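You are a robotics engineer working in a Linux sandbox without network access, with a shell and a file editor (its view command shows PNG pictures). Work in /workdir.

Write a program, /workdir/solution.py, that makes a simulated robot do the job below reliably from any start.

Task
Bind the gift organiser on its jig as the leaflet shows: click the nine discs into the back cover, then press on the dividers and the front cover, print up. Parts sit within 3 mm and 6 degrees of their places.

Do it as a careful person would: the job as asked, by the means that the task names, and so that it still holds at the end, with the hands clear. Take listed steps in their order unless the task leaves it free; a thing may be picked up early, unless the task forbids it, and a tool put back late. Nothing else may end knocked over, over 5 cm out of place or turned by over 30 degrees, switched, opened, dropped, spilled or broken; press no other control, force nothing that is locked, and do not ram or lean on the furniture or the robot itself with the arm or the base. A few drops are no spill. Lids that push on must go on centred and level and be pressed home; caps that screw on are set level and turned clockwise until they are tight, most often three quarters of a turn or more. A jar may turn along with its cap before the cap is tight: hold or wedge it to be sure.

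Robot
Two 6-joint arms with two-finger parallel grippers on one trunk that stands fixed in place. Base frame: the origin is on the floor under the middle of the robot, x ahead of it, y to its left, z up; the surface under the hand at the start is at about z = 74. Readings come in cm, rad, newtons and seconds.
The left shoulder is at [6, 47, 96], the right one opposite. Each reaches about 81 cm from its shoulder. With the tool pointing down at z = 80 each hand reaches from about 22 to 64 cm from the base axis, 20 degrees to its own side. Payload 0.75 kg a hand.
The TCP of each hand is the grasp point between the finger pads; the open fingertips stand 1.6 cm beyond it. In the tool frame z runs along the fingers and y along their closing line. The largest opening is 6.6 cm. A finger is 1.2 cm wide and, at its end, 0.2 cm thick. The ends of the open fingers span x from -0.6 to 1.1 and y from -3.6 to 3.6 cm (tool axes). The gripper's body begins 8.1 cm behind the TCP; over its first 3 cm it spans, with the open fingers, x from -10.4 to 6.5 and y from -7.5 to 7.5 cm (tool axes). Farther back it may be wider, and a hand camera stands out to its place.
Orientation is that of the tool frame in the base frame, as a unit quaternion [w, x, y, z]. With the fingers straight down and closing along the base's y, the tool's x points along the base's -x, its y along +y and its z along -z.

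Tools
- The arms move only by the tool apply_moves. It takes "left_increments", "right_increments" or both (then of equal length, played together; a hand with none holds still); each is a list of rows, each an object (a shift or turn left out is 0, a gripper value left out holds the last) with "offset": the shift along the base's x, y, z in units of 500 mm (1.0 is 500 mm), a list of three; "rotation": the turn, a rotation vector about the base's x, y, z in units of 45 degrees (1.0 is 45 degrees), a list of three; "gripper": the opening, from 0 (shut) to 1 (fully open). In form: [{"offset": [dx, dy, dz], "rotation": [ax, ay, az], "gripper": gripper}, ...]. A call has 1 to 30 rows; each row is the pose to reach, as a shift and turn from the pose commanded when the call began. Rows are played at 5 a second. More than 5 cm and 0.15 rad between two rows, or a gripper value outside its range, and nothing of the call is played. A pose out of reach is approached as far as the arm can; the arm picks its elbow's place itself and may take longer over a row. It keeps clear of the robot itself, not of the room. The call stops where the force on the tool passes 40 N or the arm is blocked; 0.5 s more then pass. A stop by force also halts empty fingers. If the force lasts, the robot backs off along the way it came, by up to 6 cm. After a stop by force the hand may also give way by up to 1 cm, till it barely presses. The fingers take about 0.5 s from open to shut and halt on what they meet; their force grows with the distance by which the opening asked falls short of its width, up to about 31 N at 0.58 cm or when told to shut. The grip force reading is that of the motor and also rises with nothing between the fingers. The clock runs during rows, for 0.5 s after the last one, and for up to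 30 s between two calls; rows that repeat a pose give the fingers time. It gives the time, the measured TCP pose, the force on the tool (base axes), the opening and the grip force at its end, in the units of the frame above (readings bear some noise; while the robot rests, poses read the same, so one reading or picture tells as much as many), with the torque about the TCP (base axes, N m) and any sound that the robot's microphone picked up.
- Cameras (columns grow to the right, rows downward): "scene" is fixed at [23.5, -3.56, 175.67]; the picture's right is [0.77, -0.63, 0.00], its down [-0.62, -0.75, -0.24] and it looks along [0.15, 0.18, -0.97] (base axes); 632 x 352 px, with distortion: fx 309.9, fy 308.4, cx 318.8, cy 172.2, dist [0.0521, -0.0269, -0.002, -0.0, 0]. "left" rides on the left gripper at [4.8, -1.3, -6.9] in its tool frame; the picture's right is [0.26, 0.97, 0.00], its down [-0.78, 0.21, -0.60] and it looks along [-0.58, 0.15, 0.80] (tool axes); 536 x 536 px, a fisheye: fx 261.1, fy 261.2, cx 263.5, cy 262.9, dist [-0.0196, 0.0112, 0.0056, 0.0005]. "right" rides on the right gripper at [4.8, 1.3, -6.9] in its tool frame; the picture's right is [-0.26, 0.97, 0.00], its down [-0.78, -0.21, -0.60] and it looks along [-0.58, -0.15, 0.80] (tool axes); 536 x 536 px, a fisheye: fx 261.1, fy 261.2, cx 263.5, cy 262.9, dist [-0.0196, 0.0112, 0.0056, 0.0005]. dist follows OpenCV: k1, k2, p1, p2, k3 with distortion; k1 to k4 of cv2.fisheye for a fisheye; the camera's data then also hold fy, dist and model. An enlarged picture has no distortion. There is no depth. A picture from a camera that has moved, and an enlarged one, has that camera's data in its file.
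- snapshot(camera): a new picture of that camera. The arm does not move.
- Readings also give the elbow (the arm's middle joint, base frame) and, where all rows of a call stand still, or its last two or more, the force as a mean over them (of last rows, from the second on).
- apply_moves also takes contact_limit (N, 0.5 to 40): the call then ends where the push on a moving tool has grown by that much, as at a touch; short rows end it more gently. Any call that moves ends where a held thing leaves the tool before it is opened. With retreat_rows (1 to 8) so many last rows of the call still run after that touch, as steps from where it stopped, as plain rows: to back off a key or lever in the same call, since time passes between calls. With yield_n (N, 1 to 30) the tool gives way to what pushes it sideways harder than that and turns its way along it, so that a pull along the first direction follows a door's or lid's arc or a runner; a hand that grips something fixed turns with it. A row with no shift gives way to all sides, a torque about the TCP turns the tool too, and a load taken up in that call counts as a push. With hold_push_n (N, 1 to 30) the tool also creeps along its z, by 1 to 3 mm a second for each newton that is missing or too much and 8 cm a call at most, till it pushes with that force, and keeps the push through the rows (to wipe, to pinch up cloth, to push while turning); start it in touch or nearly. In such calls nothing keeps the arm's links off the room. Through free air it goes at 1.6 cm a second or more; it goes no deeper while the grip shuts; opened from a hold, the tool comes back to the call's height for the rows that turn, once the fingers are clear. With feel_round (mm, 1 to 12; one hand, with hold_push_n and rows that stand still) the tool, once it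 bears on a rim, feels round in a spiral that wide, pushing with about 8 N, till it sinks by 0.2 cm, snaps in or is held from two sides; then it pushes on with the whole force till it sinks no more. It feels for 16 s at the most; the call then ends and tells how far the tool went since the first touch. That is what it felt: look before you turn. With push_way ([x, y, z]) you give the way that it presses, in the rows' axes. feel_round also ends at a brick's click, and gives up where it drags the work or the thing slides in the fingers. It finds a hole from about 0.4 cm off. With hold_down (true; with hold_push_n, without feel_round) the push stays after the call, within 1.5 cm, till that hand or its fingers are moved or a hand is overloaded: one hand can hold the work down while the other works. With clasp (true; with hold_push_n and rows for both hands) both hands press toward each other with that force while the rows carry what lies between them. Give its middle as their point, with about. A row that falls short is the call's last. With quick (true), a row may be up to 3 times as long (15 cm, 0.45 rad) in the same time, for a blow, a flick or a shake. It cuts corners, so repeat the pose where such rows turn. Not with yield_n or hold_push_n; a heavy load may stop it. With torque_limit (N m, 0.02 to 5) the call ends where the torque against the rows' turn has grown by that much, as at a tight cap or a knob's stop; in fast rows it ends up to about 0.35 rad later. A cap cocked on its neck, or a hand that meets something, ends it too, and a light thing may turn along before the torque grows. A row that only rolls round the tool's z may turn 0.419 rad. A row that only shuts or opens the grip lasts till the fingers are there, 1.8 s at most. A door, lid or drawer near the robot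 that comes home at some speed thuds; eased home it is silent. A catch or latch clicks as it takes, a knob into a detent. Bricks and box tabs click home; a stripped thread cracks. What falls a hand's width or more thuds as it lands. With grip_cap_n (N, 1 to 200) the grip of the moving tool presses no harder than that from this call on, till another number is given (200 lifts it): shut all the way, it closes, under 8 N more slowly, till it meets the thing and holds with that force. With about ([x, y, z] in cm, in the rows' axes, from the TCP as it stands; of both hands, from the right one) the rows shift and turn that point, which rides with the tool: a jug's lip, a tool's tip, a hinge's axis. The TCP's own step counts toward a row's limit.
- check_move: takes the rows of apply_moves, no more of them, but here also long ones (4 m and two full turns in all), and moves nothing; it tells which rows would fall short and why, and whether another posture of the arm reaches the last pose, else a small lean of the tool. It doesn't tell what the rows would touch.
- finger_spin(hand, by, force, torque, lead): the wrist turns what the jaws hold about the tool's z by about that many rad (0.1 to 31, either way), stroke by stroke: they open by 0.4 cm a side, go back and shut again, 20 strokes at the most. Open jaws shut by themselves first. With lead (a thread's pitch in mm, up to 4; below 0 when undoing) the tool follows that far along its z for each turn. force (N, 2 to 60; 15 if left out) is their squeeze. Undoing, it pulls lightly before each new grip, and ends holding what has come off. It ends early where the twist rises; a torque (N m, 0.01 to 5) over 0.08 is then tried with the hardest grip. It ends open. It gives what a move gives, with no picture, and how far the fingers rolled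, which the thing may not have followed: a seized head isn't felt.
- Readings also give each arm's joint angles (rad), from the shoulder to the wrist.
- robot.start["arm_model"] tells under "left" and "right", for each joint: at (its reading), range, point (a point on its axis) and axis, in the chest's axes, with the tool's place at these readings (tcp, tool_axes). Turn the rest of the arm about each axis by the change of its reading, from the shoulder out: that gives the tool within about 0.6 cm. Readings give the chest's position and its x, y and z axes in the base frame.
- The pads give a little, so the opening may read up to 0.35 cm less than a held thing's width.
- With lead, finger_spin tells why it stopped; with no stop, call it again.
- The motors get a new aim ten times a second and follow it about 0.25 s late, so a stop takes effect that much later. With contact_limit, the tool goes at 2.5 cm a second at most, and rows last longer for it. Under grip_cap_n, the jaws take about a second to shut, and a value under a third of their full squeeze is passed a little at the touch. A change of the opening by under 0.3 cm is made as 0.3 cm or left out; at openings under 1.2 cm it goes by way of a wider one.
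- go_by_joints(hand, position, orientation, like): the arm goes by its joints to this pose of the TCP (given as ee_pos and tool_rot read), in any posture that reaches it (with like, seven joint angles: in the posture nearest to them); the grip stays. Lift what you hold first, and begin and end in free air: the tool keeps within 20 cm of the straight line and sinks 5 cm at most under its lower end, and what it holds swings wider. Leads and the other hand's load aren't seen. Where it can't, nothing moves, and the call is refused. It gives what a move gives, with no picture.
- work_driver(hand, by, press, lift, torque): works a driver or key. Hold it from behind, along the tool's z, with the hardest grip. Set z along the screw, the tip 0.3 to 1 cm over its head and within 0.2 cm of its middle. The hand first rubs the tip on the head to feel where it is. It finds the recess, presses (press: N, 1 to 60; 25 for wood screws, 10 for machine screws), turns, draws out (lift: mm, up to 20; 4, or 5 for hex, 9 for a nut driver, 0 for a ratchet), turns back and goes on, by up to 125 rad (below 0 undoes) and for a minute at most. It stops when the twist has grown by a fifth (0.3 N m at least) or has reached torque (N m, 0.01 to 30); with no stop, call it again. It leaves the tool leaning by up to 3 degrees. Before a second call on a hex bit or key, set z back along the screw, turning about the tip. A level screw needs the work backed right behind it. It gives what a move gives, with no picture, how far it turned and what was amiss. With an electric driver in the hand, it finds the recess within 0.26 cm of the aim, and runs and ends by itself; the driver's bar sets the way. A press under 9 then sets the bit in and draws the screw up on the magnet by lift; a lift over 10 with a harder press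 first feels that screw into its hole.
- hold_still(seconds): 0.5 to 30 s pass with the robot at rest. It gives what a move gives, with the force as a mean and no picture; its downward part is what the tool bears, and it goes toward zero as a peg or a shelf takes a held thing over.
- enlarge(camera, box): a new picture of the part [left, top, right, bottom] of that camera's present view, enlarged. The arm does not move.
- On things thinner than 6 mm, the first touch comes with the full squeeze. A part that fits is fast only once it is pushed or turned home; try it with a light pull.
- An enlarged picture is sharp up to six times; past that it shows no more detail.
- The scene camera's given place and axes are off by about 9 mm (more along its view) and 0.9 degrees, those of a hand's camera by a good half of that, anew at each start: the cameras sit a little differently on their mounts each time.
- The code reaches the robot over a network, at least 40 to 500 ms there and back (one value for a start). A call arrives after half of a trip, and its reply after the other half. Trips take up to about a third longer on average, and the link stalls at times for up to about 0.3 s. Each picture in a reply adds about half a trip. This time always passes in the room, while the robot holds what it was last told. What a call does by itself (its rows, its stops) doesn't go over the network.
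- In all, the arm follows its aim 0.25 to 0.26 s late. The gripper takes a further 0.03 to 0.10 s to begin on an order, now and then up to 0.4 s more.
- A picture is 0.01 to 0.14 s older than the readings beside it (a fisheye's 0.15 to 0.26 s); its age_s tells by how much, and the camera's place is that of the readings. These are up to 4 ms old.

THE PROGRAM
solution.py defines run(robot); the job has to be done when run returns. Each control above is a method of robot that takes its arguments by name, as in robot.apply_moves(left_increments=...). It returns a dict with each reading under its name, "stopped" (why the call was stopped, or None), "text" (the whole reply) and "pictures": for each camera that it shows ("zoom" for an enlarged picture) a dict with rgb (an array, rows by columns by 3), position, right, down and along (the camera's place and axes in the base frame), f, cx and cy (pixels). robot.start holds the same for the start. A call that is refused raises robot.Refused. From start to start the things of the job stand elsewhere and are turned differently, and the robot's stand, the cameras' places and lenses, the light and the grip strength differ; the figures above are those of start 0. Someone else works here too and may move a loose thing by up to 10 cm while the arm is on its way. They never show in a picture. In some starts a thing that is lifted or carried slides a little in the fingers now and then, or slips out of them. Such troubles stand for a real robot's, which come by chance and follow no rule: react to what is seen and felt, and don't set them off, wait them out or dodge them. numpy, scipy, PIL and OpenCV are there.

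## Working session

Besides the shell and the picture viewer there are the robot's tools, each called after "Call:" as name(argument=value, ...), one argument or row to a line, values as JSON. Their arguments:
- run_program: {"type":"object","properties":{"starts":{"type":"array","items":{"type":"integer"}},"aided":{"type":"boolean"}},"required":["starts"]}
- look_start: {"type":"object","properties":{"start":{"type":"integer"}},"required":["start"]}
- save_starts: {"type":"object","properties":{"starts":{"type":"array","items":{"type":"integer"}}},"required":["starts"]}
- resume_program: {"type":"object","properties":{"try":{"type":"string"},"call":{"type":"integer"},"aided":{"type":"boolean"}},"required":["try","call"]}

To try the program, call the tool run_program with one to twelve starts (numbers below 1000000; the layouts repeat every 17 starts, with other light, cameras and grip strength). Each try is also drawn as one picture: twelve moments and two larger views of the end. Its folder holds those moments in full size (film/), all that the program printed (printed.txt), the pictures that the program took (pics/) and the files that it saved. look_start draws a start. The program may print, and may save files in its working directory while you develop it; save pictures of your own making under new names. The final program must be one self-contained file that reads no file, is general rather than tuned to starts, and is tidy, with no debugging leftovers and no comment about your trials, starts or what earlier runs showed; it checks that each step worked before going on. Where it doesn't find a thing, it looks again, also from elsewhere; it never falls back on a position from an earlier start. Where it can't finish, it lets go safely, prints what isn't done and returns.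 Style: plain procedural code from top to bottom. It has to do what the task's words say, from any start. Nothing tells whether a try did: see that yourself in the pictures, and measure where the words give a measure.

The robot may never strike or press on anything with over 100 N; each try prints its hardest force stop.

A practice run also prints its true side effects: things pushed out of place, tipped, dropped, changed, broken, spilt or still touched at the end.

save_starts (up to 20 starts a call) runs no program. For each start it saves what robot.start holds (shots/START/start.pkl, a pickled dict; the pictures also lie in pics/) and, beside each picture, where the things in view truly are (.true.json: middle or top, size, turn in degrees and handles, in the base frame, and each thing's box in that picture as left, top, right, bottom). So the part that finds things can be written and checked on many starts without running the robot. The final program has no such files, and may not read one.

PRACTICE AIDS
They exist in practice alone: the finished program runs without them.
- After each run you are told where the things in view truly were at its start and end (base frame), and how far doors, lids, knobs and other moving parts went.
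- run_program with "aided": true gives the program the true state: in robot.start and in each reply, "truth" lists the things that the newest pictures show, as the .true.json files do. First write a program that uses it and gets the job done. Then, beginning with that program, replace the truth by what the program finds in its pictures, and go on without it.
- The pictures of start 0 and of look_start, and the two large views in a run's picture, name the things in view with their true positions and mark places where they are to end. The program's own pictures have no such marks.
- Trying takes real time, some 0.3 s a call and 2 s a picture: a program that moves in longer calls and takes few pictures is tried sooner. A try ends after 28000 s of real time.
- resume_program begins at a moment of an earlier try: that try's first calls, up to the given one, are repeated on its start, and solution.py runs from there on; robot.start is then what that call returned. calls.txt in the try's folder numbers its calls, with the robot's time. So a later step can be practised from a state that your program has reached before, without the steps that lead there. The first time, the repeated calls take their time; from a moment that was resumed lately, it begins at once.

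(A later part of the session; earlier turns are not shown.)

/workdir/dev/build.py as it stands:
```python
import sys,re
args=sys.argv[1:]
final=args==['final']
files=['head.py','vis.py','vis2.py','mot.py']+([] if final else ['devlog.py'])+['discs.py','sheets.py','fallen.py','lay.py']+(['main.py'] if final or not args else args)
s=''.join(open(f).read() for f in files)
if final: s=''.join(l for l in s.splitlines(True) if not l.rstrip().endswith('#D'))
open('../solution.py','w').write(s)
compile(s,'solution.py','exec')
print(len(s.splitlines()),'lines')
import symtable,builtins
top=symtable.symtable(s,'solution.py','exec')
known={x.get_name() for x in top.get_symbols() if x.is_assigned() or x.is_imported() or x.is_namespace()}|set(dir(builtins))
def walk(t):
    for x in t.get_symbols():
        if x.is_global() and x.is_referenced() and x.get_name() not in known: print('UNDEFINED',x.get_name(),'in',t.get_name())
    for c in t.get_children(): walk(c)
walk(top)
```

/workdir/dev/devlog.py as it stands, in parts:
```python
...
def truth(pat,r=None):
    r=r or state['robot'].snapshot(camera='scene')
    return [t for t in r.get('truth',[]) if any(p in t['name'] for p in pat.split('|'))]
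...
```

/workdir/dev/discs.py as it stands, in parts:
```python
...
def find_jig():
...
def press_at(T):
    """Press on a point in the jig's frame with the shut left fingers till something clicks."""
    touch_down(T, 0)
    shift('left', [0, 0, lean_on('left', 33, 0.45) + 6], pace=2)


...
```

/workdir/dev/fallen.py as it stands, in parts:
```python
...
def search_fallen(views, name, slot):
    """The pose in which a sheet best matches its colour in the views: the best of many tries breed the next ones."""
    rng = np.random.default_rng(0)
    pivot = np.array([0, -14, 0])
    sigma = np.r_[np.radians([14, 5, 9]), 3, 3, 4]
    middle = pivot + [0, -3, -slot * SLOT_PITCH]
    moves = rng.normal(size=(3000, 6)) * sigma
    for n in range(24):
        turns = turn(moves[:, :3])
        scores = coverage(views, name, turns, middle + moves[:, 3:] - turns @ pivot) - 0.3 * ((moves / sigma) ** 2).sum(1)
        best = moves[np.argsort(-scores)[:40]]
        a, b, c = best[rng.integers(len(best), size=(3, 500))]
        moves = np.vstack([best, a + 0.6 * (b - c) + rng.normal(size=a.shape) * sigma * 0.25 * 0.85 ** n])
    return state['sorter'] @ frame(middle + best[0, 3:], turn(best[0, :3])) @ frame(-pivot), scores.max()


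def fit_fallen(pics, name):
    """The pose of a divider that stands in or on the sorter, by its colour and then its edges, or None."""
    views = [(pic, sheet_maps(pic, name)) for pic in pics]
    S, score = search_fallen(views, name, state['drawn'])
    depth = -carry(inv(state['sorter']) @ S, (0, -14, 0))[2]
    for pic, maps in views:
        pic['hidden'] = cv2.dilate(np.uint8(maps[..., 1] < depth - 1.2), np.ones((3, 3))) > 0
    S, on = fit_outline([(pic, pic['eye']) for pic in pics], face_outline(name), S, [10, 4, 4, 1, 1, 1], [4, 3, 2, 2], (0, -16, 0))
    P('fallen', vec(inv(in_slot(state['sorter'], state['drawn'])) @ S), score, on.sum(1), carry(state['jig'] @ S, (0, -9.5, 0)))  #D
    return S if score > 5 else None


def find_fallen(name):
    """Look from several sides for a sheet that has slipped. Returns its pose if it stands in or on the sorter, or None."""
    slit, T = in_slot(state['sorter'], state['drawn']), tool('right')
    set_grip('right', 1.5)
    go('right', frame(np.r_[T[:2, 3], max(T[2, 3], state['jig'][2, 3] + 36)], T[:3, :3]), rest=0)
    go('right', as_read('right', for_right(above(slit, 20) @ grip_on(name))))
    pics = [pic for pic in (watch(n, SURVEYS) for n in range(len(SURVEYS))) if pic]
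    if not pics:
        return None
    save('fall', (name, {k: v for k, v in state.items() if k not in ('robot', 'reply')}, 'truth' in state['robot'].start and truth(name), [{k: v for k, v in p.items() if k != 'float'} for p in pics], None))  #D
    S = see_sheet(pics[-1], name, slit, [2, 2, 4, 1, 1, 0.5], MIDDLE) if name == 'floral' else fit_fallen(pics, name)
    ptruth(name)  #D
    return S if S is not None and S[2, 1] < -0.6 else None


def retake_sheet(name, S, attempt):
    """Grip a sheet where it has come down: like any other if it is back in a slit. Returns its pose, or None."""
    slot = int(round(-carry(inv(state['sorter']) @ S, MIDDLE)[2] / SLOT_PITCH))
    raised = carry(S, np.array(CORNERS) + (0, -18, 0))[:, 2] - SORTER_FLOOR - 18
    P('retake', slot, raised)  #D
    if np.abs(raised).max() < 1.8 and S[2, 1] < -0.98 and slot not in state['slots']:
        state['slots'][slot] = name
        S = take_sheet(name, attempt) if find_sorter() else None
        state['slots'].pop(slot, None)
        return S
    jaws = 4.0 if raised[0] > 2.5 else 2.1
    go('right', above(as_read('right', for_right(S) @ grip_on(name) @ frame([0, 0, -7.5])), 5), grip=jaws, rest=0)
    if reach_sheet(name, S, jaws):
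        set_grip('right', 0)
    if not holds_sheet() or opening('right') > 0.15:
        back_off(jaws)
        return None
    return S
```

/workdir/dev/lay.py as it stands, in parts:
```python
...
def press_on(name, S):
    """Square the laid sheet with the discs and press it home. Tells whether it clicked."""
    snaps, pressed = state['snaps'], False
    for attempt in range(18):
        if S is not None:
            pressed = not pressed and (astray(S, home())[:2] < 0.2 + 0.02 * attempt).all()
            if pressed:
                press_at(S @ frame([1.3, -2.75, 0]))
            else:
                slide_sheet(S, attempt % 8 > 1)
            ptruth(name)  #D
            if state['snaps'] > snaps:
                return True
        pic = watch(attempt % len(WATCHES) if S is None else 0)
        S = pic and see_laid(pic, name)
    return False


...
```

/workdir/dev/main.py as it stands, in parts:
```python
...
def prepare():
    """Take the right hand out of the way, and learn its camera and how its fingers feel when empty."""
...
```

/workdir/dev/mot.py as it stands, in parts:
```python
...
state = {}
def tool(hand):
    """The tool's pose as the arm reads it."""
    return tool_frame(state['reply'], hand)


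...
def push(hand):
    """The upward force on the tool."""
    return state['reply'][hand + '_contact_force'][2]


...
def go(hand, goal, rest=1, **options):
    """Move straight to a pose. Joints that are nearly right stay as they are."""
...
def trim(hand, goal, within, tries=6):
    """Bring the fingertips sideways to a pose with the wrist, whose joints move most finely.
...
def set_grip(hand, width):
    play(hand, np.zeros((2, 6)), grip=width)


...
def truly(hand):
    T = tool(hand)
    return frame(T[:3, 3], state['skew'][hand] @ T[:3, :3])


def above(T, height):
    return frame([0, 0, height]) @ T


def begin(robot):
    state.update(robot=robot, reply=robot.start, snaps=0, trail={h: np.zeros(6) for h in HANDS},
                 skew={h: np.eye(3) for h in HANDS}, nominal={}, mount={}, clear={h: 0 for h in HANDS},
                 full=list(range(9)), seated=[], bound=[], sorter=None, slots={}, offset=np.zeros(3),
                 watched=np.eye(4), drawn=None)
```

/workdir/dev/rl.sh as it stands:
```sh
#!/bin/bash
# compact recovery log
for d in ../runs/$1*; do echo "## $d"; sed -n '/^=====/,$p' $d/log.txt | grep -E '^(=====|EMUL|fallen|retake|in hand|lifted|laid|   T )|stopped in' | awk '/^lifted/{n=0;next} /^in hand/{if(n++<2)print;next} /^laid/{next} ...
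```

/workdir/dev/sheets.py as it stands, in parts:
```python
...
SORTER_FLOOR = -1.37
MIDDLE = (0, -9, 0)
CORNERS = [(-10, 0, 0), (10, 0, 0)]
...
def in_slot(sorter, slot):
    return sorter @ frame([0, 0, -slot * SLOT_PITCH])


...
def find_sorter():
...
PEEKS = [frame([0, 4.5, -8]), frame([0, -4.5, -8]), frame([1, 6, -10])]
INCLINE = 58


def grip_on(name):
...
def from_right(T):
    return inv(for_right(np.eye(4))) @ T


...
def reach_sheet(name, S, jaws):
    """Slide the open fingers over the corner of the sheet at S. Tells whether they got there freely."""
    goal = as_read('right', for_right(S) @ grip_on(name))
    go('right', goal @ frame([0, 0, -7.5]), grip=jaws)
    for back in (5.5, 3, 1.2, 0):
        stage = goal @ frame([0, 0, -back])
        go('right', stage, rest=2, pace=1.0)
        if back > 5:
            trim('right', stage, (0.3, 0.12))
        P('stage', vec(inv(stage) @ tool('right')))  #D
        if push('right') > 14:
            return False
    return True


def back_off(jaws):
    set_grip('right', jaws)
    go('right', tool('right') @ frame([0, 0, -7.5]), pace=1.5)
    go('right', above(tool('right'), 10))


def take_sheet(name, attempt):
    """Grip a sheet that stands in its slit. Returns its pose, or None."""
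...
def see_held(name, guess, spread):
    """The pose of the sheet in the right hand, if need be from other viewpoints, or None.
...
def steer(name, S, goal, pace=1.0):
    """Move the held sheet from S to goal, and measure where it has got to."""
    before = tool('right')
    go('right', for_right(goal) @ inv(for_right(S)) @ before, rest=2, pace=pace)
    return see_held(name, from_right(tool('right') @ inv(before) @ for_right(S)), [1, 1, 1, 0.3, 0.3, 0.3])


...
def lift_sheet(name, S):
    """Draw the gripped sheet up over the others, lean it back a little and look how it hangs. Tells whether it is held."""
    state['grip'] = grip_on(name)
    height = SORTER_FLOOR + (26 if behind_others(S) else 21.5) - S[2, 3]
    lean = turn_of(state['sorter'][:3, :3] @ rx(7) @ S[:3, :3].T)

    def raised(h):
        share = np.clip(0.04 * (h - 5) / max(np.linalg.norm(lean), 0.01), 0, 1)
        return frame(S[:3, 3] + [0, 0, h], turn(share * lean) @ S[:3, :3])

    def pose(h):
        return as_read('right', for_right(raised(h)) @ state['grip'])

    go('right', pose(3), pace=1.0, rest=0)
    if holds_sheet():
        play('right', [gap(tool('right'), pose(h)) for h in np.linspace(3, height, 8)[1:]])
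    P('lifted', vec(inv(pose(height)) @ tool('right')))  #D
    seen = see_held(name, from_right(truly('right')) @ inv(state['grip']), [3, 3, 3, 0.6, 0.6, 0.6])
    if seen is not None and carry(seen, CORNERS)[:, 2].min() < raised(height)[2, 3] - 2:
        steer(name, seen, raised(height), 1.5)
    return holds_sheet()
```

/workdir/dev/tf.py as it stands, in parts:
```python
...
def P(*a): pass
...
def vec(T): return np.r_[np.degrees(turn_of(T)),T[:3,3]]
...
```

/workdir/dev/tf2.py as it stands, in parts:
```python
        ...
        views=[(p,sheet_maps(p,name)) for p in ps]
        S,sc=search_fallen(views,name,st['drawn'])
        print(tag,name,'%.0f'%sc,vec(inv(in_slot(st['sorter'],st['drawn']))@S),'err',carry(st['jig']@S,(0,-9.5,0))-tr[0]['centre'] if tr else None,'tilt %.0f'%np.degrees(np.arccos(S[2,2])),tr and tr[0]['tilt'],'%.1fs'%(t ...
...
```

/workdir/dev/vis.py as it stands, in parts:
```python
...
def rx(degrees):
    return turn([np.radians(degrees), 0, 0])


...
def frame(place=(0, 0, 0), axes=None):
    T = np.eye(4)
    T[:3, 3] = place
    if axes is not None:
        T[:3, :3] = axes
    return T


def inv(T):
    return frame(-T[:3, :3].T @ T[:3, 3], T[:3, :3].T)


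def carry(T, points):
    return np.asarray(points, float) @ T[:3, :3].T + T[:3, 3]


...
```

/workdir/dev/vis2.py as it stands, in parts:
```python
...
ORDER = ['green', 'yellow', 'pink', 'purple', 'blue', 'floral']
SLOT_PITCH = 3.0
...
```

Call:
run_program(
  starts=[1,3,5,6],
  aided=true,
)

```text
start 1: the program ran to its end; ended at 715 s after 511 calls; force stops 13, the hardest at 57 N; side effects: none; picture: runs/046_start1/film.png
truly, at the start (base frame, cm): gold binding disc middle [38.1, 42.9, 76.3], turned -88.0 degrees; gold binding disc middle [38.3, 37.7, 76.3], turned -88.0 degrees; gold binding disc middle [38.5, 32.5, 76.3], turned -88.0 degrees; gold binding disc middle [45.1, 43.1, 76.3], turned -88.0 degrees; gold binding disc middle [45.3, 37.9, 76.3], turned -88.0 degrees; gold binding disc middle [45.5, 32.7, 76.3], turned -88.0 degrees; gold binding disc middle [52.1, 43.4, 76.3], turned -88.0 degrees; gold binding disc middle [52.3, 38.2, 76.3], turned -88.0 degrees; gold binding disc middle [52.5, 33.0, 76.3], turned -88.0 degrees; green budget divider middle [42.8, -15.2, 84.7], turned 83.0 degrees; yellow gifts divider middle [43.9, -6.2, 84.7], turned 83.0 degrees; pink cards divider middle [42.4, -18.1, 84.7], turned 83.0 degrees; purple party divider middle [43.5, -9.2, 84.7], turned 83.0 degrees; blue menu divider middle [43.1, -12.2, 84.7], turned 83.0 degrees; floral front cover middle [42.0, -21.2, 84.7], turned -97.0 degrees; sheet sorter middle [42.9, -13.8, 77.1], turned -97.0 degrees
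truly, at the end (base frame, cm): gold binding disc middle [49.8, 23.3, 77.2], turned -91.0 degrees; gold binding disc middle [42.1, 23.4, 77.2], turned -90.0 degrees; gold binding disc middle [34.5, 23.5, 77.2], turned -90.0 degrees; gold binding disc middle [52.3, 23.3, 77.2], turned -90.0 degrees; gold binding disc middle [44.7, 23.4, 77.2], turned -90.0 degrees; gold binding disc middle [37.1, 23.5, 77.2], turned -90.0 degrees; gold binding disc middle [54.8, 23.3, 77.2], turned -91.0 degrees; gold binding disc middle [47.2, 23.4, 77.2], turned -90.0 degrees; gold binding disc middle [39.6, 23.4, 77.2], turned -91.0 degrees; green budget divider middle [44.6, 13.4, 76.8], turned -91.0 degrees; yellow gifts divider middle [44.5, 6.9, 78.1], turned 92.0 degrees; pink cards divider middle [41.7, -18.7, 84.7], turned 79.0 degrees; purple party divider middle [47.8, -6.7, 84.0], turned -1.0 degrees; blue menu divider middle [44.9, -13.3, 84.7], turned -101.0 degrees; floral front cover middle [39.1, -21.2, 84.7], turned 79.0 degrees; red check back cover middle [44.6, 13.4, 76.7], turned -91.0 degrees
green drop 2
yellow drop 3
Not done: these sheets are not bound: yellow, pink, purple, blue, floral

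start 3: the program ran to its end; ended at 1429 s after 804 calls; force stops 3, the hardest at 45 N; side effects: none; picture: runs/046_start3/film.png
truly, at the start (base frame, cm): gold binding disc middle [43.4, 39.5, 76.3], turned -87.0 degrees; gold binding disc middle [43.7, 34.3, 76.3], turned -87.0 degrees; gold binding disc middle [44.0, 29.1, 76.3], turned -87.0 degrees; gold binding disc middle [50.3, 39.9, 76.3], turned -87.0 degrees; gold binding disc middle [50.6, 34.7, 76.3], turned -87.0 degrees; gold binding disc middle [50.9, 29.5, 76.3], turned -87.0 degrees; gold binding disc middle [57.3, 40.3, 76.3], turned -87.0 degrees; gold binding disc middle [57.6, 35.1, 76.3], turned -87.0 degrees; gold binding disc middle [57.9, 29.9, 76.3], turned -87.0 degrees; green budget divider middle [50.4, -20.8, 84.7], turned 81.0 degrees; yellow gifts divider middle [51.8, -11.9, 84.7], turned 81.0 degrees; pink cards divider middle [50.0, -23.8, 84.7], turned 81.0 degrees; purple party divider middle [51.4, -14.9, 84.7], turned 81.0 degrees; blue menu divider middle [50.9, -17.8, 84.7], turned 81.0 degrees; floral front cover middle [49.5, -26.8, 84.7], turned -99.0 degrees; disc holder middle [50.6, 34.7, 74.8], turned -87.0 degrees
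truly, at the end (base frame, cm): gold binding disc middle [54.5, 17.8, 77.2], turned -90.0 degrees; gold binding disc middle [46.9, 17.8, 77.2], turned -90.0 degrees; gold binding disc middle [39.3, 17.8, 77.2], turned -90.0 degrees; gold binding disc middle [57.1, 17.8, 77.2], turned -91.0 degrees; gold binding disc middle [49.5, 17.8, 77.2], turned -90.0 degrees; gold binding disc middle [41.8, 17.8, 77.2], turned -90.0 degrees; gold binding disc middle [59.6, 17.8, 77.2], turned -90.0 degrees; gold binding disc middle [52.0, 17.8, 77.2], turned -90.0 degrees; gold binding disc middle [44.4, 17.8, 77.2], turned -90.0 degrees; green budget divider middle [49.4, 7.8, 76.8], turned -90.0 degrees; yellow gifts divider middle [49.5, 7.8, 77.0], turned -90.0 degrees; pink cards divider middle [49.4, 7.8, 77.2], turned -90.0 degrees; purple party divider middle [53.1, -6.3, 79.4], turned 76.0 degrees; blue menu divider middle [50.8, -18.9, 84.7], turned -98.0 degrees; floral front cover middle [49.7, -27.7, 84.7], turned -120.0 degrees; red check back cover middle [49.5, 7.8, 76.7], turned -90.0 degrees
green drop 2
yellow drop 1
pink drop 5
purple swingdrop 5
Not done: these sheets are not bound: purple, blue, floral

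start 5: the program ran to its end; ended at 1261 s after 861 calls; force stops 4, the hardest at 49 N; side effects: none; picture: runs/046_start5/film.png
truly, at the start (base frame, cm): gold binding disc middle [34.5, 39.6, 76.3], turned -101.0 degrees; gold binding disc middle [33.5, 34.5, 76.3], turned -101.0 degrees; gold binding disc middle [32.4, 29.5, 76.3], turned -101.0 degrees; gold binding disc middle [41.4, 38.3, 76.3], turned -101.0 degrees; gold binding disc middle [40.3, 33.2, 76.3], turned -101.0 degrees; gold binding disc middle [39.3, 28.1, 76.3], turned -101.0 degrees; gold binding disc middle [48.2, 36.9, 76.3], turned -101.0 degrees; gold binding disc middle [47.2, 31.8, 76.3], turned -101.0 degrees; gold binding disc middle [46.2, 26.7, 76.3], turned -101.0 degrees; green budget divider middle [38.5, -19.9, 84.7], turned 86.0 degrees; yellow gifts divider middle [39.1, -10.9, 84.7], turned 86.0 degrees; pink cards divider middle [38.2, -22.9, 84.7], turned 86.0 degrees; purple party divider middle [38.9, -13.9, 84.7], turned 86.0 degrees; blue menu divider middle [38.7, -16.9, 84.7], turned 86.0 degrees; floral front cover middle [38.0, -25.9, 84.7], turned -94.0 degrees; red check back cover middle [39.4, 7.8, 76.7], turned -90.0 degrees
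truly, at the end (base frame, cm): gold binding disc middle [44.6, 17.7, 77.2], turned -91.0 degrees; gold binding disc middle [36.9, 17.8, 77.2], turned -91.0 degrees; gold binding disc middle [29.3, 17.8, 77.2], turned -91.0 degrees; gold binding disc middle [47.1, 17.7, 77.2], turned -91.0 degrees; gold binding disc middle [39.5, 17.8, 77.2], turned -90.0 degrees; gold binding disc middle [31.9, 17.8, 77.2], turned -91.0 degrees; gold binding disc middle [49.6, 17.7, 77.2], turned -91.0 degrees; gold binding disc middle [42.0, 17.8, 77.2], turned -91.0 degrees; gold binding disc middle [34.4, 17.8, 77.2], turned -90.0 degrees; green budget divider middle [39.4, 7.8, 76.8], turned -91.0 degrees; yellow gifts divider middle [39.4, 7.8, 77.0], turned -91.0 degrees; pink cards divider middle [38.8, -23.5, 84.7], turned 89.0 degrees; purple party divider middle [38.5, -14.7, 84.7], turned -91.0 degrees; blue menu divider middle [38.5, -17.6, 84.7], turned -88.0 degrees; floral front cover middle [38.2, -26.7, 84.7], turned -91.0 degrees; red check back cover middle [39.4, 7.8, 76.7], turned -90.0 degrees
green drop 3
yellow swingdrop 3
pink drop 3
Not done: these sheets are not bound: pink, purple, blue, floral

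start 6: the program ran to its end; ended at 986 s after 694 calls; force stops 0; side effects: none; picture: runs/046_start6/film.png
truly, at the start (base frame, cm): gold binding disc middle [35.2, 37.6, 76.3], turned -87.0 degrees; gold binding disc middle [35.4, 32.4, 76.3], turned -87.0 degrees; gold binding disc middle [35.7, 27.2, 76.3], turned -87.0 degrees; gold binding disc middle [42.2, 38.0, 76.3], turned -87.0 degrees; gold binding disc middle [42.4, 32.8, 76.3], turned -87.0 degrees; gold binding disc middle [42.7, 27.6, 76.3], turned -87.0 degrees; gold binding disc middle [49.2, 38.3, 76.3], turned -87.0 degrees; gold binding disc middle [49.4, 33.1, 76.3], turned -87.0 degrees; gold binding disc middle [49.7, 27.9, 76.3], turned -87.0 degrees; green budget divider middle [38.9, -20.4, 84.7], turned 97.0 degrees; yellow gifts divider middle [37.8, -11.5, 84.7], turned 97.0 degrees; pink cards divider middle [39.3, -23.4, 84.7], turned 97.0 degrees; purple party divider middle [38.2, -14.5, 84.7], turned 97.0 degrees; blue menu divider middle [38.5, -17.5, 84.7], turned 97.0 degrees; floral front cover middle [39.7, -26.5, 84.7], turned -83.0 degrees; red check back cover middle [39.4, 7.8, 76.7], turned -90.0 degrees
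truly, at the end (base frame, cm): gold binding disc middle [44.5, 17.8, 77.2], turned -90.0 degrees; gold binding disc middle [36.9, 17.8, 77.2], turned -90.0 degrees; gold binding disc middle [29.3, 17.8, 77.2], turned -89.0 degrees; gold binding disc middle [47.0, 17.8, 77.2], turned -90.0 degrees; gold binding disc middle [39.4, 17.8, 77.2], turned -90.0 degrees; gold binding disc middle [31.8, 17.8, 77.2], turned -89.0 degrees; gold binding disc middle [49.6, 17.8, 77.2], turned -90.0 degrees; gold binding disc middle [42.0, 17.8, 77.2], turned -90.0 degrees; gold binding disc middle [34.3, 17.8, 77.2], turned -90.0 degrees; green budget divider middle [39.5, 7.8, 76.8], turned -90.0 degrees; yellow gifts divider middle [39.4, 7.8, 77.0], turned -90.0 degrees; pink cards divider middle [39.4, 7.8, 77.2], turned -90.0 degrees; purple party divider middle [39.4, 7.8, 77.4], turned -90.0 degrees; blue menu divider middle [39.5, 7.8, 77.5], turned -90.0 degrees; floral front cover middle [39.4, 7.8, 77.7], turned -90.0 degrees; red check back cover middle [39.4, 7.8, 76.7], turned -90.0 degrees
green drop 3
yellow swing 1
pink drop 5
purple drop 2
blue swing 5
floral swing 2
Done: nine discs, five dividers and the front cover clicked home.
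```

```bash
cd /workdir/dev; ./rl.sh 046 44
```

```text
## ../runs/046_start1
===== green 338.3
EMULATE green drop 2
fallen [-7.93  0.7   0.1  -0.22 -0.26 -1.85] 12.72253107618089 [98 50 35] [ 42.49 -15.75  84.96]
   T green budget divider [42.6, -15.0, 84.7] 83.0 91 [75.2, 94.2]
retake 3 [0.1  0.08]
in hand [ 0.25 -0.56 -0.37] [ 1.01 -0.58  0.77]
in hand [ 0.1  -0.34 -0.31] [ 3.23 -0.1  -1.56]
===== yellow 450.9
EMULATE yellow drop 3
fallen [34.14 27.83  6.43 -0.69  9.95 11.39] 85.82973922510396 [44 35 84] [43.72 -0.16 73.17]
   T yellow gifts divider [45.8, 4.6, 78.7] 81.0 170 [76.9, 80.5]
retake -2 [-10.71 -15.49]
fallen [38.65 21.82 20.01 -2.36 14.53  7.66] 70.56856886764274 [35 45 52] [43.59 -4.82 67.68]
   T yellow gifts divider [44.6, 5.4, 78.7] 88.0 170 [76.8, 80.5]
retake -1 [-15.12 -23.71]
   526.0 r [ -2.19  -3.57 -24.42] 9 g2.1  p [34.58 -8.89 94.03] F [-3.1, -8.4, -1.8] w 2.11 0.1 stops so far: 1, the hardest at 52
   527.4 r [ -0.6   -0.66 -12.77] 6 g2.1  p [35.11 -8.01 93.84] F [1.4, -0.8, 1.3] w 2.02 0.0 stops so far: 2, the hardest at 52 N
   529.4 r [ -0.09  -1.05 -14.23] 17   p [35.31 -7.55 93.9 ] F [-0.3, -3.1, 2.7] w 2.06 0.1 stops so far: 3, the hardest at 52 N |
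   530.8 r [ -0.29  -1.51 -14.3 ] 7   p [35.78 -7.2  93.97] F [1.4, -0.9, 1.1] w 2.02 0.1 stops so far: 4, the hardest at 52 N | s
   532.1 r [ -0.76  -1.86 -14.38] 7   p [35.93 -6.87 93.86] F [-5.5, -6.7, 11.3] w 1.73 0.0 stops so far: 5, the hardest at 57 N |
   533.5 r [ -0.91  -2.19 -14.28] 7   p [35.97 -6.84 93.82] F [-0.7, -2.9, 0.7] w 1.46 0.1 stops so far: 6, the hardest at 57 N | 
   534.9 r [ -0.95  -2.22 -14.24] 7   p [36.08 -6.75 93.8 ] F [-0.9, -1.0, 1.0] w 1.44 0.0 stops so far: 7, the hardest at 57 N | 
   536.3 r [ -1.06  -2.31 -14.22] 7   p [36.16 -6.58 93.85] F [-0.3, -2.5, 1.7] w 1.46 0.0 stops so far: 8, the hardest at 57 N | 
   537.6 r [ -1.14  -2.48 -14.28] 7   p [36.2  -6.45 93.7 ] F [-0.4, -3.6, 0.1] w 1.18 0.5 stops so far: 9, the hardest at 57 N | 
   539.6 r [  0.13  -1.99 -16.16] 19   p [36.35 -6.28 93.74] F [-1.4, -2.4, -0.3] w 1.15 0.1 stops so far: 10, the hardest at 57 N
   541.6 r [  0.93  -1.72 -17.67] 20   p [36.53 -5.99 93.81] F [0.7, -0.6, 1.0] w 1.13 0.0 stops so far: 11, the hardest at 57 N |
   543.5 r [  1.38  -1.71 -18.72] 21   p [36.61 -5.84 93.88] F [-1.3, -2.0, 0.6] w 1.15 0.1 stops so far: 12, the hardest at 57 N 
fallen [ 9.62 -4.45 -7.23  2.14 10.88 10.18] 86.47706506396432 [42 38 42] [46.07  2.08 73.7 ]
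   T yellow gifts divider [45.8, 7.3, 78.0] 85.0 174 [76.9, 79.2]
retake -3 [-12.59  -9.96]
   570.2 r [ -5.09   5.56 -21.57] 8 g2.1  p [ 35.67  -3.88 108.81] F [0.6, 0.8, -5.1] w 2.11 0.1 stops so far: 13, the hardest at 
fallen [23.51 15.96 -4.35  1.52 15.29  1.75] 43.37415441033089 [80 55 22] [44.04 -8.19 68.69]
   T yellow gifts divider [44.5, 6.8, 78.1] 93.0 173 [76.8, 79.3]
retake 1 [-17.   -16.66]
fallen [48.76  3.55 40.1  -6.62 10.44  8.38] 56.968682684442925 [39 37 35] [42.73 -4.45 69.15]
   T yellow gifts divider [44.5, 6.9, 78.1] 92.0 173 [76.8, 79.3]
## ../runs/046_start3
===== green 491.1
EMULATE green drop 2
fallen [ 3.84  0.69 -0.1  -0.06 -4.22 -1.83] 81.78223097912057 [143 142 109] [ 50.13 -23.25  89.3 ]
   T green budget divider [50.2, -22.6, 89.1] -99.0 78 [79.7, 98.4]
retake 4 [4.16 4.19]
in hand [-0.14  0.95  0.04] [-0.2  -0.67  1.33]
in hand [ 0.27  0.09 -0.21] [ 1.67 -0.41 -0.11]
===== yellow 631.3
EMULATE yellow drop 1
fallen [ 0.76  0.11 -0.11  0.31 -0.09  0.2 ] 220.61949098595923 [346 353 360] [ 51.88 -12.96  85.2 ]
   T yellow gifts divider [51.7, -13.0, 84.7] -98.0 89 [75.2, 94.2]
retake 0 [0.07 0.11]
in hand [0.08 0.48 0.05] [-1.96 -0.5   0.61]
in hand [ 0.37 -0.24 -0.26] [-0.57 -0.63 -0.12]
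===== pink 766.8
EMULATE pink drop 5
fallen [16.06  0.95 -0.31  1.54 -5.01  1.6 ] 76.33460220001479 [150 167 131] [ 51.41 -26.24  89.75]
   T pink cards divider [51.3, -26.6, 89.3] -98.0 73 [80.2, 98.4]
retake 4 [4.28 4.34]
in hand [-0.11  0.51  0.05] [-1.02 -0.51  0.97]
in hand [ 0.26 -0.27 -0.13] [ 0.58 -0.2  -3.08]
===== purple 893.0
EMULATE purple swingdrop 5
fallen [77.86  5.22 -6.67  1.86 -2.44 17.86] 152.0056462914024 [150 150 144] [52.89 -7.37 80.  ]
   T purple party divider [53.1, -6.4, 79.4] 76.0 170 [77.4, 81.5]
   1195.6 l [ 0.    0.   -0.45] 4   p [51.08 14.87 79.14] F [-4.6, 2.6, 1.0] w 1.01 0.0 stops so far: 2, the hardest at 45 N | sto
   1310.2 l [ 0.    0.   -0.45] 4   p [51.15 14.78 79.14] F [-1.7, 1.2, 0.5] w 0.0 0.0 stops so far: 3, the hardest at 45 N | stop
## ../runs/046_start5
===== green 348.2
EMULATE green drop 3
fallen [ 7.86 -0.52 -0.11  1.23 -4.82 -1.34] 91.66666421848895 [143 161 123] [ 39.2  -22.99  89.57]
   T green budget divider [39.3, -22.3, 89.5] -94.0 79 [80.2, 98.9]
retake 4 [4.62 4.67]
in hand [-0.22  0.39  0.94] [ 1.38 -1.68 -2.91]
in hand [0.69 0.07 0.06] [ 3.14  0.33 -2.59]
===== yellow 501.9
EMULATE yellow swingdrop 3
fallen [10.66 -0.91  0.1   0.41 -5.06 -0.41] 311.36858605082494 [370 360 358] [ 39.24 -13.74  89.74]
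   T yellow gifts divider [39.3, -13.3, 89.5] -92.0 78 [80.2, 98.8]
retake 1 [4.75 4.75]
in hand [-0.11  0.13  0.64] [ 0.53 -0.6   1.04]
in hand [0.62 0.1  0.22] [1.61 0.37 1.14]
===== pink 607.6
EMULATE pink drop 3
fallen [ 9.86 -0.76 -0.02  1.01 -1.31  5.08] 25.602720882998906 [32 50 34] [ 39.26 -20.91  86.01]
   T pink cards divider [38.8, -23.5, 84.7] 89.0 91 [75.2, 94.2]
retake 3 [1.03 1.06]
fallen [ 6.76 -3.55 -2.78  1.5  -0.9   3.84] 25.58553479512745 [34 42 38] [ 39.32 -21.71  85.66]
   T pink cards divider [38.8, -23.5, 84.7] 89.0 91 [75.2, 94.2]
retake 3 [0.23 1.27]
fallen [ 7.39 -2.6  -0.71  0.49 -1.19  4.39] 25.540438639563426 [41 48 28] [ 38.63 -21.21  85.95]
   T pink cards divider [38.8, -23.5, 84.7] 89.0 91 [75.2, 94.2]
retake 3 [0.88 1.19]
fallen [ 7.44 -2.74 -1.41  0.9  -0.38  3.1 ] 25.237118934583343 [44 44 30] [ 38.92 -22.53  85.14]
   T pink cards divider [38.8, -23.5, 84.7] 89.0 91 [75.2, 94.2]
retake 3 [-0.05  0.5 ]
fallen [ 5.6  -4.   -2.32  1.05 -0.76  2.95] 25.837921224202788 [37 38 37] [ 38.91 -22.4   85.55]
   T pink cards divider [38.8, -23.5, 84.7] 89.0 91 [75.2, 94.2]
retake 3 [0.22 1.1 ]
fallen [ 8.16 -1.46  0.38  0.85 -1.13  4.41] 25.702480840897408 [29 45 40] [ 39.16 -21.3   85.88]
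   T pink cards divider [38.8, -23.5, 84.7] 89.0 91 [75.2, 94.2]
retake 3 [1.  0.9]
fallen [ 9.21 -2.88 -1.6   0.85 -0.93  4.43] 25.559784893325283 [27 51 35] [ 38.86 -21.51  85.65]
   T pink cards divider [38.8, -23.5, 84.7] 89.0 91 [75.2, 94.2]
retake 3 [0.38 1.01]
fallen [ 7.55 -2.9  -1.92  1.09 -0.77  3.52] 25.41537379480089 [30 43 37] [ 39.01 -22.13  85.52]
   T pink cards divider [38.8, -23.5, 84.7] 89.0 91 [75.2, 94.2]
retake 3 [0.24 0.97]
fallen [ 8.17 -1.43  0.18  0.38 -1.03  4.29] 25.62812926346331 [28 36 35] [ 38.65 -21.42  85.77]
   T pink cards divider [38.8, -23.5, 84.7] 89.0 91 [75.2, 94.2]
retake 3 [0.86 0.83]
   1002.0 l [ 0.    0.   -0.45] 4   p [40.74 14.   78.86] F [5.0, -3.2, 0.5] w 0.0 0.0 stops so far: 1, the hardest at 43 N | stop
## ../runs/046_start6
===== green 433.2
EMULATE green drop 3
fallen [ 4.42  0.89  0.41 -1.56 -4.68 -1.68] 81.06184177790938 [167 151 127] [ 37.86 -23.15  89.3 ]
   T green budget divider [37.6, -22.5, 89.4] -83.0 75 [80.2, 98.6]
retake 4 [4.71 4.55]
in hand [ 0.09  0.2  -0.64] [-0.87  2.09  1.32]
in hand [-0.4  -0.07 -0.29] [ 2.08  0.52 -0.7 ]
===== yellow 566.8
EMULATE yellow swing 1
in hand [-0.16  0.14 -0.59] [-1.84  1.4   0.62]
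in hand [-0.63 -0.17 -0.38] [ 1.07  0.47 -0.38]
===== pink 634.8
EMULATE pink drop 5
fallen [22.85  0.66  0.03  2.92 -5.23  3.4 ] 75.21234067709099 [139 198 167] [ 42.55 -23.95  89.13]
   T pink cards divider [42.4, -24.3, 89.0] -82.0 67 [80.2, 97.8]
retake 4 [3.84 3.79]
in hand [ 0.31 -0.7  -0.69] [-1.77  2.3   0.03]
in hand [ 0.14 -1.14 -0.38] [ 1.06  0.7  -2.56]
===== purple 740.5
EMULATE purple drop 2
fallen [14.63 -1.23  0.4   0.24 -5.    0.5 ] 274.0428334168381 [338 342 359] [ 38.99 -16.91  89.33]
   T purple party divider [38.9, -17.1, 89.3] -81.0 73 [80.2, 98.4]
retake 2 [4.45 4.37]
in hand [ 0.31 -0.35  0.11] [-3.19  2.27  0.31]
in hand [-0.18 -0.32  0.18] [-0.44  1.17 -1.43]
===== blue 838.8
EMULATE blue swing 5
in hand [-0.07 -0.46 -0.19] [-2.87  1.84 -2.75]
in hand [-0.64 -0.81 -0.01] [ 0.08  1.2  -7.07]
===== floral 909.6
EMULATE floral swing 2
in hand [-0.24  0.83 -0.64] [-1.88  2.31  1.07]
in hand [-0.43  0.27  0.17] [ 0.07 -0.26 -1.62]
```

```bash
cd /workdir/dev; python3 - <<'E'
def rep(t,old,new):
    assert t.count(old)==1,(t.count(old),old)
    return t.replace(old,new)
f=open('fallen.py').read()
f=rep(f,'''    return S if score > 5 else None
''','''    return S if on.sum(1).mean() > (15 if in_slit(S) else 70) else None
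''')
f=rep(f,"    S, score = search_fallen(views, name, state['drawn'])\n","    S = search_fallen(views, name, state['drawn'])\n")
f=rep(f,"@ S), score, on.sum(1),","@ S), on.sum(1),")
f=rep(f," @ frame(-pivot), scores.max()\n"," @ frame(-pivot)\n")
f=rep(f,'''def fit_fallen(''','''def raised_by(S):
    """How much higher than in a slit the upper corners of a sheet stand, the nearer one first."""
    return carry(S, np.array(CORNERS) + (0, -18, 0))[:, 2] - SORTER_FLOOR - 18


def in_slit(S):
    return np.abs(raised_by(S)).max() < 1.8 and S[2, 1] < -0.97


def fit_fallen(''')
f=rep(f,"    return S if S is not None and S[2, 1] < -0.6 else None\n","    return S if S is not None and S[2, 1] < -0.6 and -1.8 < carry(S, CORNERS)[:, 2].min() - SORTER_FLOOR < 6.8 else None\n")
i=f.index("    slot = int(round(-carry(inv(state['sorter']) @ S, MIDDLE)"); j=f.index("        state['slots'][slot] = name")
f=f[:i]+'''    if in_slit(S):
        seen = -carry(inv(state['sorter']) @ S, MIDDLE)[2] / SLOT_PITCH
        free = sorted(set(range(len(ORDER))) - set(state['slots']), key=lambda k: abs(k - seen) - 0.8 * (k == state['drawn']))
        slot = free[attempt // 2 % min(len(free), 2)]
        P('retake in slit', seen, slot)  #D
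'''+f[j:]
f=rep(f,"jaws = 4.0 if raised[0] > 2.5 else 2.1","jaws = 4.0 if raised_by(S)[0] > 2.5 else 2.1")
open('fallen.py','w').write(f)
a=open('sheets.py').read()
i=a.index("    go('right', goal @ frame([0, 0, -7.5]), grip=jaws)"); j=a.index("def back_off(")
a=a[:i]+'''    if go('right', goal @ frame([0, 0, -7.5]), grip=jaws)['stopped']:
        return False
    for back in (5.5, 3, 1.2, 0):
        stage = goal @ frame([0, 0, -back])
        if go('right', stage, rest=2, pace=1.0)['stopped'] or push('right') > 14:
            return False
        if back > 5:
            trim('right', stage, (0.3, 0.12))
        P('stage', vec(inv(stage) @ tool('right')))  #D
    return True


'''+a[j:]
a=rep(a,"INCLINE = 58\n","INCLINE = 58\nLEAN, AHEAD = 7, 0\n")
a=rep(a,"@ rx(7) @","@ rx(LEAN) @")
a=rep(a,"frame(S[:3, 3] + [0, 0, h], turn","frame(S[:3, 3] + [0, 0, h] + share * ahead, turn")
a=rep(a,"\n    def raised(h):","    ahead = AHEAD * state['sorter'][:3, 2] * (S[2, 3] < SORTER_FLOOR + 1.5)\n\n    def raised(h):")
open('sheets.py','w').write(a)
b=open('lay.py').read()
b=rep(b,'''    snaps, pressed = state['snaps'], False
    for attempt in range(18):
        if S is not None:
''','''    snaps, pressed, presses, unseen = state['snaps'], False, 0, 0
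    for attempt in range(18):
        unseen = unseen + 1 if S is None else 0
        if presses == 5 or unseen == 5:
            break
        if S is not None:
''')
b=rep(b,'''                press_at(S @ frame([1.3, -2.75, 0]))
''','''                press_at(S @ frame([1.3, -2.75, 0]))
                presses += 1
''')
open('lay.py','w').write(b)
t=open('tf2.py').read().replace("S,sc=search_fallen(views,name,st['drawn'])","S,sc=search_fallen(views,name,st['drawn']),0")
open('tf2.py','w').write(t)
E
cat > e32.py <<'E'

import sys
_play=play
ROW=[None]
def play(hand,steps,grip=None,**o):
    if sys._getframe(1).f_code.co_name=='lift_sheet' and ROW[0] is not None:
        grip=[0]*ROW[0]+[0.45,0]; ROW[0]=None
    return _play(hand,steps,grip,**o)
def put_back(name,slot):
    """lower the held sheet into its slit again (test only)"""
    G=in_slot(state['sorter'],slot)
    S=see_held(name, from_right(truly('right')) @ inv(state['grip']), [3, 3, 3, 0.6, 0.6, 0.6])
    for h in (9,6.5,6,6):
        if S is not None: S=steer(name,S,above(G,h),2.5)
    set_grip('right',1.5); back_off(1.5)
def run(robot):
    global LEAN,AHEAD
    begin(robot); prepare(); find_jig()
    rng=np.random.default_rng(int(robot.start['pictures']['scene']['rgb'].astype(int).sum()))
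    names=['yellow','purple','blue']; name=names.pop(0)
    for n in range(10):
        LEAN,AHEAD=((7,0),(13,1.2))[n%2]
        S=(take_sheet(name,0) if find_sorter() else None) if state['drawn'] is None else retake_sheet(name,F,0)
        if S is None: print('no grasp'); break
        slit=S[2,3]<SORTER_FLOOR+1.5
        ROW[0]=row=int(rng.integers(1,6)) if slit else int(rng.integers(0,4))
        P('EMULATE',name,row)
        lift_sheet(name,S)
        F=find_fallen(name)
        t=truth(name)
        print(name[:2],LEAN,'slit' if slit else 'top',row,'->',t and (t[0]['tilt'],t[0]['foot_top_z'][0]),'LOST' if F is None else '')
        if F is None:
            if not names: break
            name=names.pop(0); state['drawn']=None
E
python3 build.py main.py e32.py
```

```text
1636 lines
```

Call:
run_program(
  starts=[0,2,4,7],
  aided=true,
)

```text
start 0: the program ran to its end; ended at 226 s after 147 calls; force stops 0; side effects: none; picture: runs/047_start0/film.png
truly, at the start (base frame, cm): gold binding disc middle [38.1, 44.1, 76.3], turned -86.0 degrees; gold binding disc middle [38.5, 38.9, 76.3], turned -86.0 degrees; gold binding disc middle [38.8, 33.7, 76.3], turned -86.0 degrees; gold binding disc middle [45.1, 44.6, 76.3], turned -86.0 degrees; gold binding disc middle [45.4, 39.4, 76.3], turned -86.0 degrees; gold binding disc middle [45.8, 34.2, 76.3], turned -86.0 degrees; gold binding disc middle [52.1, 45.1, 76.3], turned -86.0 degrees; gold binding disc middle [52.4, 39.9, 76.3], turned -86.0 degrees; gold binding disc middle [52.8, 34.7, 76.3], turned -86.0 degrees; green budget divider middle [43.6, -14.5, 84.7], turned 97.0 degrees; yellow gifts divider middle [42.5, -5.6, 84.7], turned 97.0 degrees; pink cards divider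 middle [44.0, -17.5, 84.7], turned 97.0 degrees; purple party divider middle [42.9, -8.6, 84.7], turned 97.0 degrees; blue menu divider middle [43.3, -11.5, 84.7], turned 97.0 degrees; floral front cover middle [44.4, -20.6, 84.7], turned -83.0 degrees; disc holder middle [45.4, 39.4, 74.8], turned -86.0 degrees
truly, at the end (base frame, cm): gold binding disc middle [38.1, 44.1, 76.3], turned -86.0 degrees; gold binding disc middle [38.5, 38.9, 76.3], turned -86.0 degrees; gold binding disc middle [38.8, 33.7, 76.3], turned -86.0 degrees; gold binding disc middle [45.1, 44.6, 76.3], turned -86.0 degrees; gold binding disc middle [45.4, 39.4, 76.3], turned -86.0 degrees; gold binding disc middle [45.8, 34.2, 76.3], turned -86.0 degrees; gold binding disc middle [52.1, 45.1, 76.3], turned -86.0 degrees; gold binding disc middle [52.4, 39.9, 76.3], turned -86.0 degrees; gold binding disc middle [52.8, 34.7, 76.3], turned -86.0 degrees; green budget divider middle [43.5, -15.3, 84.7], turned -81.0 degrees; yellow gifts divider middle [41.5, -6.6, 84.7], turned -81.0 degrees; pink cards divider middle [44.0, -18.2, 84.7], turned -86.0 degrees; purple party divider middle [42.6, -9.4, 84.7], turned -81.0 degrees; blue menu divider middle [43.1, -12.4, 84.7], turned -81.0 degrees; floral front cover middle [44.5, -21.3, 84.7], turned -81.0 degrees; red check back cover middle [44.4, 12.8, 76.7], turned -90.0 degrees
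ye 7 slit 4 -> (76, 80.2) 
ye 13 top 2 -> (77, 79.8) 
ye 7 top 2 -> (79, 80.2) 
ye 13 top 0 -> (80, 80.2) 
ye 7 top 0 -> (89, 75.2) 
no grasp

start 2: the program ran to its end; ended at 230 s after 120 calls; force stops 0; side effects: none; picture: runs/047_start2/film.png
truly, at the start (base frame, cm): gold binding disc middle [33.1, 38.0, 76.3], turned -98.0 degrees; gold binding disc middle [32.4, 32.9, 76.3], turned -98.0 degrees; gold binding disc middle [31.7, 27.7, 76.3], turned -98.0 degrees; gold binding disc middle [40.0, 37.1, 76.3], turned -98.0 degrees; gold binding disc middle [39.3, 32.0, 76.3], turned -98.0 degrees; gold binding disc middle [38.7, 26.8, 76.3], turned -98.0 degrees; gold binding disc middle [47.0, 36.2, 76.3], turned -98.0 degrees; gold binding disc middle [46.3, 31.0, 76.3], turned -98.0 degrees; gold binding disc middle [45.6, 25.9, 76.3], turned -98.0 degrees; green budget divider middle [39.1, -19.7, 84.7], turned 81.0 degrees; yellow gifts divider middle [40.5, -10.8, 84.7], turned 81.0 degrees; pink cards divider middle [38.7, -22.7, 84.7], turned 81.0 degrees; purple party divider middle [40.0, -13.8, 84.7], turned 81.0 degrees; blue menu divider middle [39.6, -16.8, 84.7], turned 81.0 degrees; floral front cover middle [38.2, -25.7, 84.7], turned -99.0 degrees; red check back cover middle [39.4, 7.8, 76.7], turned -90.0 degrees
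truly, at the end (base frame, cm): gold binding disc middle [33.1, 38.0, 76.3], turned -98.0 degrees; gold binding disc middle [32.4, 32.9, 76.3], turned -98.0 degrees; gold binding disc middle [31.7, 27.7, 76.3], turned -98.0 degrees; gold binding disc middle [40.0, 37.1, 76.3], turned -98.0 degrees; gold binding disc middle [39.3, 32.0, 76.3], turned -98.0 degrees; gold binding disc middle [38.7, 26.8, 76.3], turned -98.0 degrees; gold binding disc middle [47.0, 36.2, 76.3], turned -98.0 degrees; gold binding disc middle [46.3, 31.0, 76.3], turned -98.0 degrees; gold binding disc middle [45.6, 25.9, 76.3], turned -98.0 degrees; green budget divider middle [38.9, -20.5, 84.7], turned -97.0 degrees; yellow gifts divider middle [41.0, -10.4, 82.5], turned -98.0 degrees; pink cards divider middle [38.6, -23.4, 84.7], turned -97.0 degrees; purple party divider middle [43.7, -15.1, 84.7], turned -96.0 degrees; blue menu divider middle [40.4, -17.7, 84.7], turned -97.0 degrees; floral front cover middle [38.2, -26.4, 84.7], turned -97.0 degrees; red check back cover middle [39.4, 7.8, 76.7], turned -90.0 degrees
ye 7 slit 1 -> (89, 75.2) 
ye 13 slit 5 -> (71, 80.2) 
ye 7 top 0 -> (69, 74.0) 
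ye 13 slit 2 -> (67, 74.0) 
no grasp

start 4: the program ran to its end; ended at 380 s after 249 calls; force stops 0; side effects: none; picture: runs/047_start4/film.png
truly, at the start (base frame, cm): gold binding disc middle [40.8, 45.4, 76.3], turned -103.0 degrees; gold binding disc middle [39.6, 40.3, 76.3], turned -103.0 degrees; gold binding disc middle [38.4, 35.2, 76.3], turned -103.0 degrees; gold binding disc middle [47.6, 43.7, 76.3], turned -103.0 degrees; gold binding disc middle [46.4, 38.7, 76.3], turned -103.0 degrees; gold binding disc middle [45.2, 33.6, 76.3], turned -103.0 degrees; gold binding disc middle [54.4, 42.1, 76.3], turned -103.0 degrees; gold binding disc middle [53.2, 37.1, 76.3], turned -103.0 degrees; gold binding disc middle [52.0, 32.0, 76.3], turned -103.0 degrees; green budget divider middle [43.4, -15.7, 84.7], turned 104.0 degrees; yellow gifts divider middle [41.2, -6.9, 84.7], turned 104.0 degrees; pink cards divider middle [44.2, -18.6, 84.7], turned 104.0 degrees; purple party divider middle [41.9, -9.8, 84.7], turned 104.0 degrees; blue menu divider middle [42.7, -12.7, 84.7], turned 104.0 degrees; floral front cover middle [44.9, -21.5, 84.7], turned -76.0 degrees; sheet sorter middle [43.1, -14.3, 77.1], turned -76.0 degrees
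truly, at the end (base frame, cm): gold binding disc middle [40.8, 45.4, 76.3], turned -103.0 degrees; gold binding disc middle [39.6, 40.3, 76.3], turned -103.0 degrees; gold binding disc middle [38.4, 35.2, 76.3], turned -103.0 degrees; gold binding disc middle [47.6, 43.7, 76.3], turned -103.0 degrees; gold binding disc middle [46.4, 38.7, 76.3], turned -103.0 degrees; gold binding disc middle [45.2, 33.6, 76.3], turned -103.0 degrees; gold binding disc middle [54.4, 42.1, 76.3], turned -103.0 degrees; gold binding disc middle [53.2, 37.1, 76.3], turned -103.0 degrees; gold binding disc middle [52.0, 32.0, 76.3], turned -103.0 degrees; green budget divider middle [43.4, -15.7, 84.7], turned -77.0 degrees; yellow gifts divider middle [37.6, -6.6, 82.4], turned -77.0 degrees; pink cards divider middle [44.2, -18.6, 84.7], turned -76.0 degrees; purple party divider middle [42.0, -10.0, 84.7], turned -76.0 degrees; blue menu divider middle [42.7, -12.8, 84.7], turned -75.0 degrees; floral front cover middle [44.9, -21.6, 84.7], turned -76.0 degrees; red check back cover middle [44.4, 12.8, 76.7], turned -90.0 degrees
ye 7 slit 4 -> (75, 80.2) 
ye 13 top 3 -> (77, 80.2) 
ye 7 top 0 -> (77, 80.2) 
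ye 13 top 2 -> (78, 79.7) 
ye 7 top 3 -> (76, 80.2) 
ye 13 top 1 -> (78, 79.8) 
ye 7 top 0 -> (75, 80.2) 
ye 13 top 0 -> (73, 80.2) 
ye 7 top 3 -> (71, 80.2) 
ye 13 top 0 -> (62, 74.0)

start 7: the program ran to its end; ended at 374 s after 245 calls; force stops 0; side effects: none; picture: runs/047_start7/film.png
truly, at the start (base frame, cm): gold binding disc middle [39.3, 38.7, 76.3], turned -81.0 degrees; gold binding disc middle [40.2, 33.6, 76.3], turned -81.0 degrees; gold binding disc middle [41.0, 28.4, 76.3], turned -81.0 degrees; gold binding disc middle [46.2, 39.8, 76.3], turned -81.0 degrees; gold binding disc middle [47.1, 34.7, 76.3], turned -81.0 degrees; gold binding disc middle [47.9, 29.5, 76.3], turned -81.0 degrees; gold binding disc middle [53.1, 40.9, 76.3], turned -81.0 degrees; gold binding disc middle [54.0, 35.8, 76.3], turned -81.0 degrees; gold binding disc middle [54.8, 30.7, 76.3], turned -81.0 degrees; green budget divider middle [42.4, -20.4, 84.7], turned 90.0 degrees; yellow gifts divider middle [42.4, -11.4, 84.7], turned 90.0 degrees; pink cards divider middle [42.4, -23.4, 84.7], turned 90.0 degrees; purple party divider middle [42.4, -14.4, 84.7], turned 90.0 degrees; blue menu divider middle [42.4, -17.4, 84.7], turned 90.0 degrees; floral front cover middle [42.4, -26.5, 84.7], turned -90.0 degrees; red check back cover middle [44.4, 7.8, 76.7], turned -90.0 degrees
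truly, at the end (base frame, cm): gold binding disc middle [39.3, 38.7, 76.3], turned -81.0 degrees; gold binding disc middle [40.2, 33.6, 76.3], turned -81.0 degrees; gold binding disc middle [41.0, 28.4, 76.3], turned -81.0 degrees; gold binding disc middle [46.2, 39.8, 76.3], turned -81.0 degrees; gold binding disc middle [47.1, 34.7, 76.3], turned -81.0 degrees; gold binding disc middle [47.9, 29.5, 76.3], turned -81.0 degrees; gold binding disc middle [53.1, 40.9, 76.3], turned -81.0 degrees; gold binding disc middle [54.0, 35.8, 76.3], turned -81.0 degrees; gold binding disc middle [54.8, 30.7, 76.3], turned -81.0 degrees; green budget divider middle [42.5, -20.7, 84.7], turned -90.0 degrees; yellow gifts divider middle [46.4, -0.6, 78.3], turned 99.0 degrees; pink cards divider middle [42.5, -23.6, 84.7], turned 94.0 degrees; purple party divider middle [43.3, -4.3, 79.4], turned 85.0 degrees; blue menu divider middle [42.2, -17.5, 84.7], turned 90.0 degrees; floral front cover middle [42.5, -26.6, 84.7], turned -105.0 degrees; red check back cover middle [44.4, 7.8, 76.7], turned -90.0 degrees
ye 7 slit 3 -> (78, 79.7) 
ye 13 top 0 -> (78, 79.7) 
ye 7 top 1 -> (78, 80.2) 
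ye 13 top 0 -> (80, 80.2) 
ye 7 top 3 -> (79, 80.2) 
ye 13 top 1 -> (80, 80.2) 
ye 7 top 3 -> (82, 80.2) 
ye 13 top 0 -> (173, 76.9) LOST
pu 7 slit 3 -> (170, 77.5) LOST
bl 13 slit 1 -> (91, 75.2)
```

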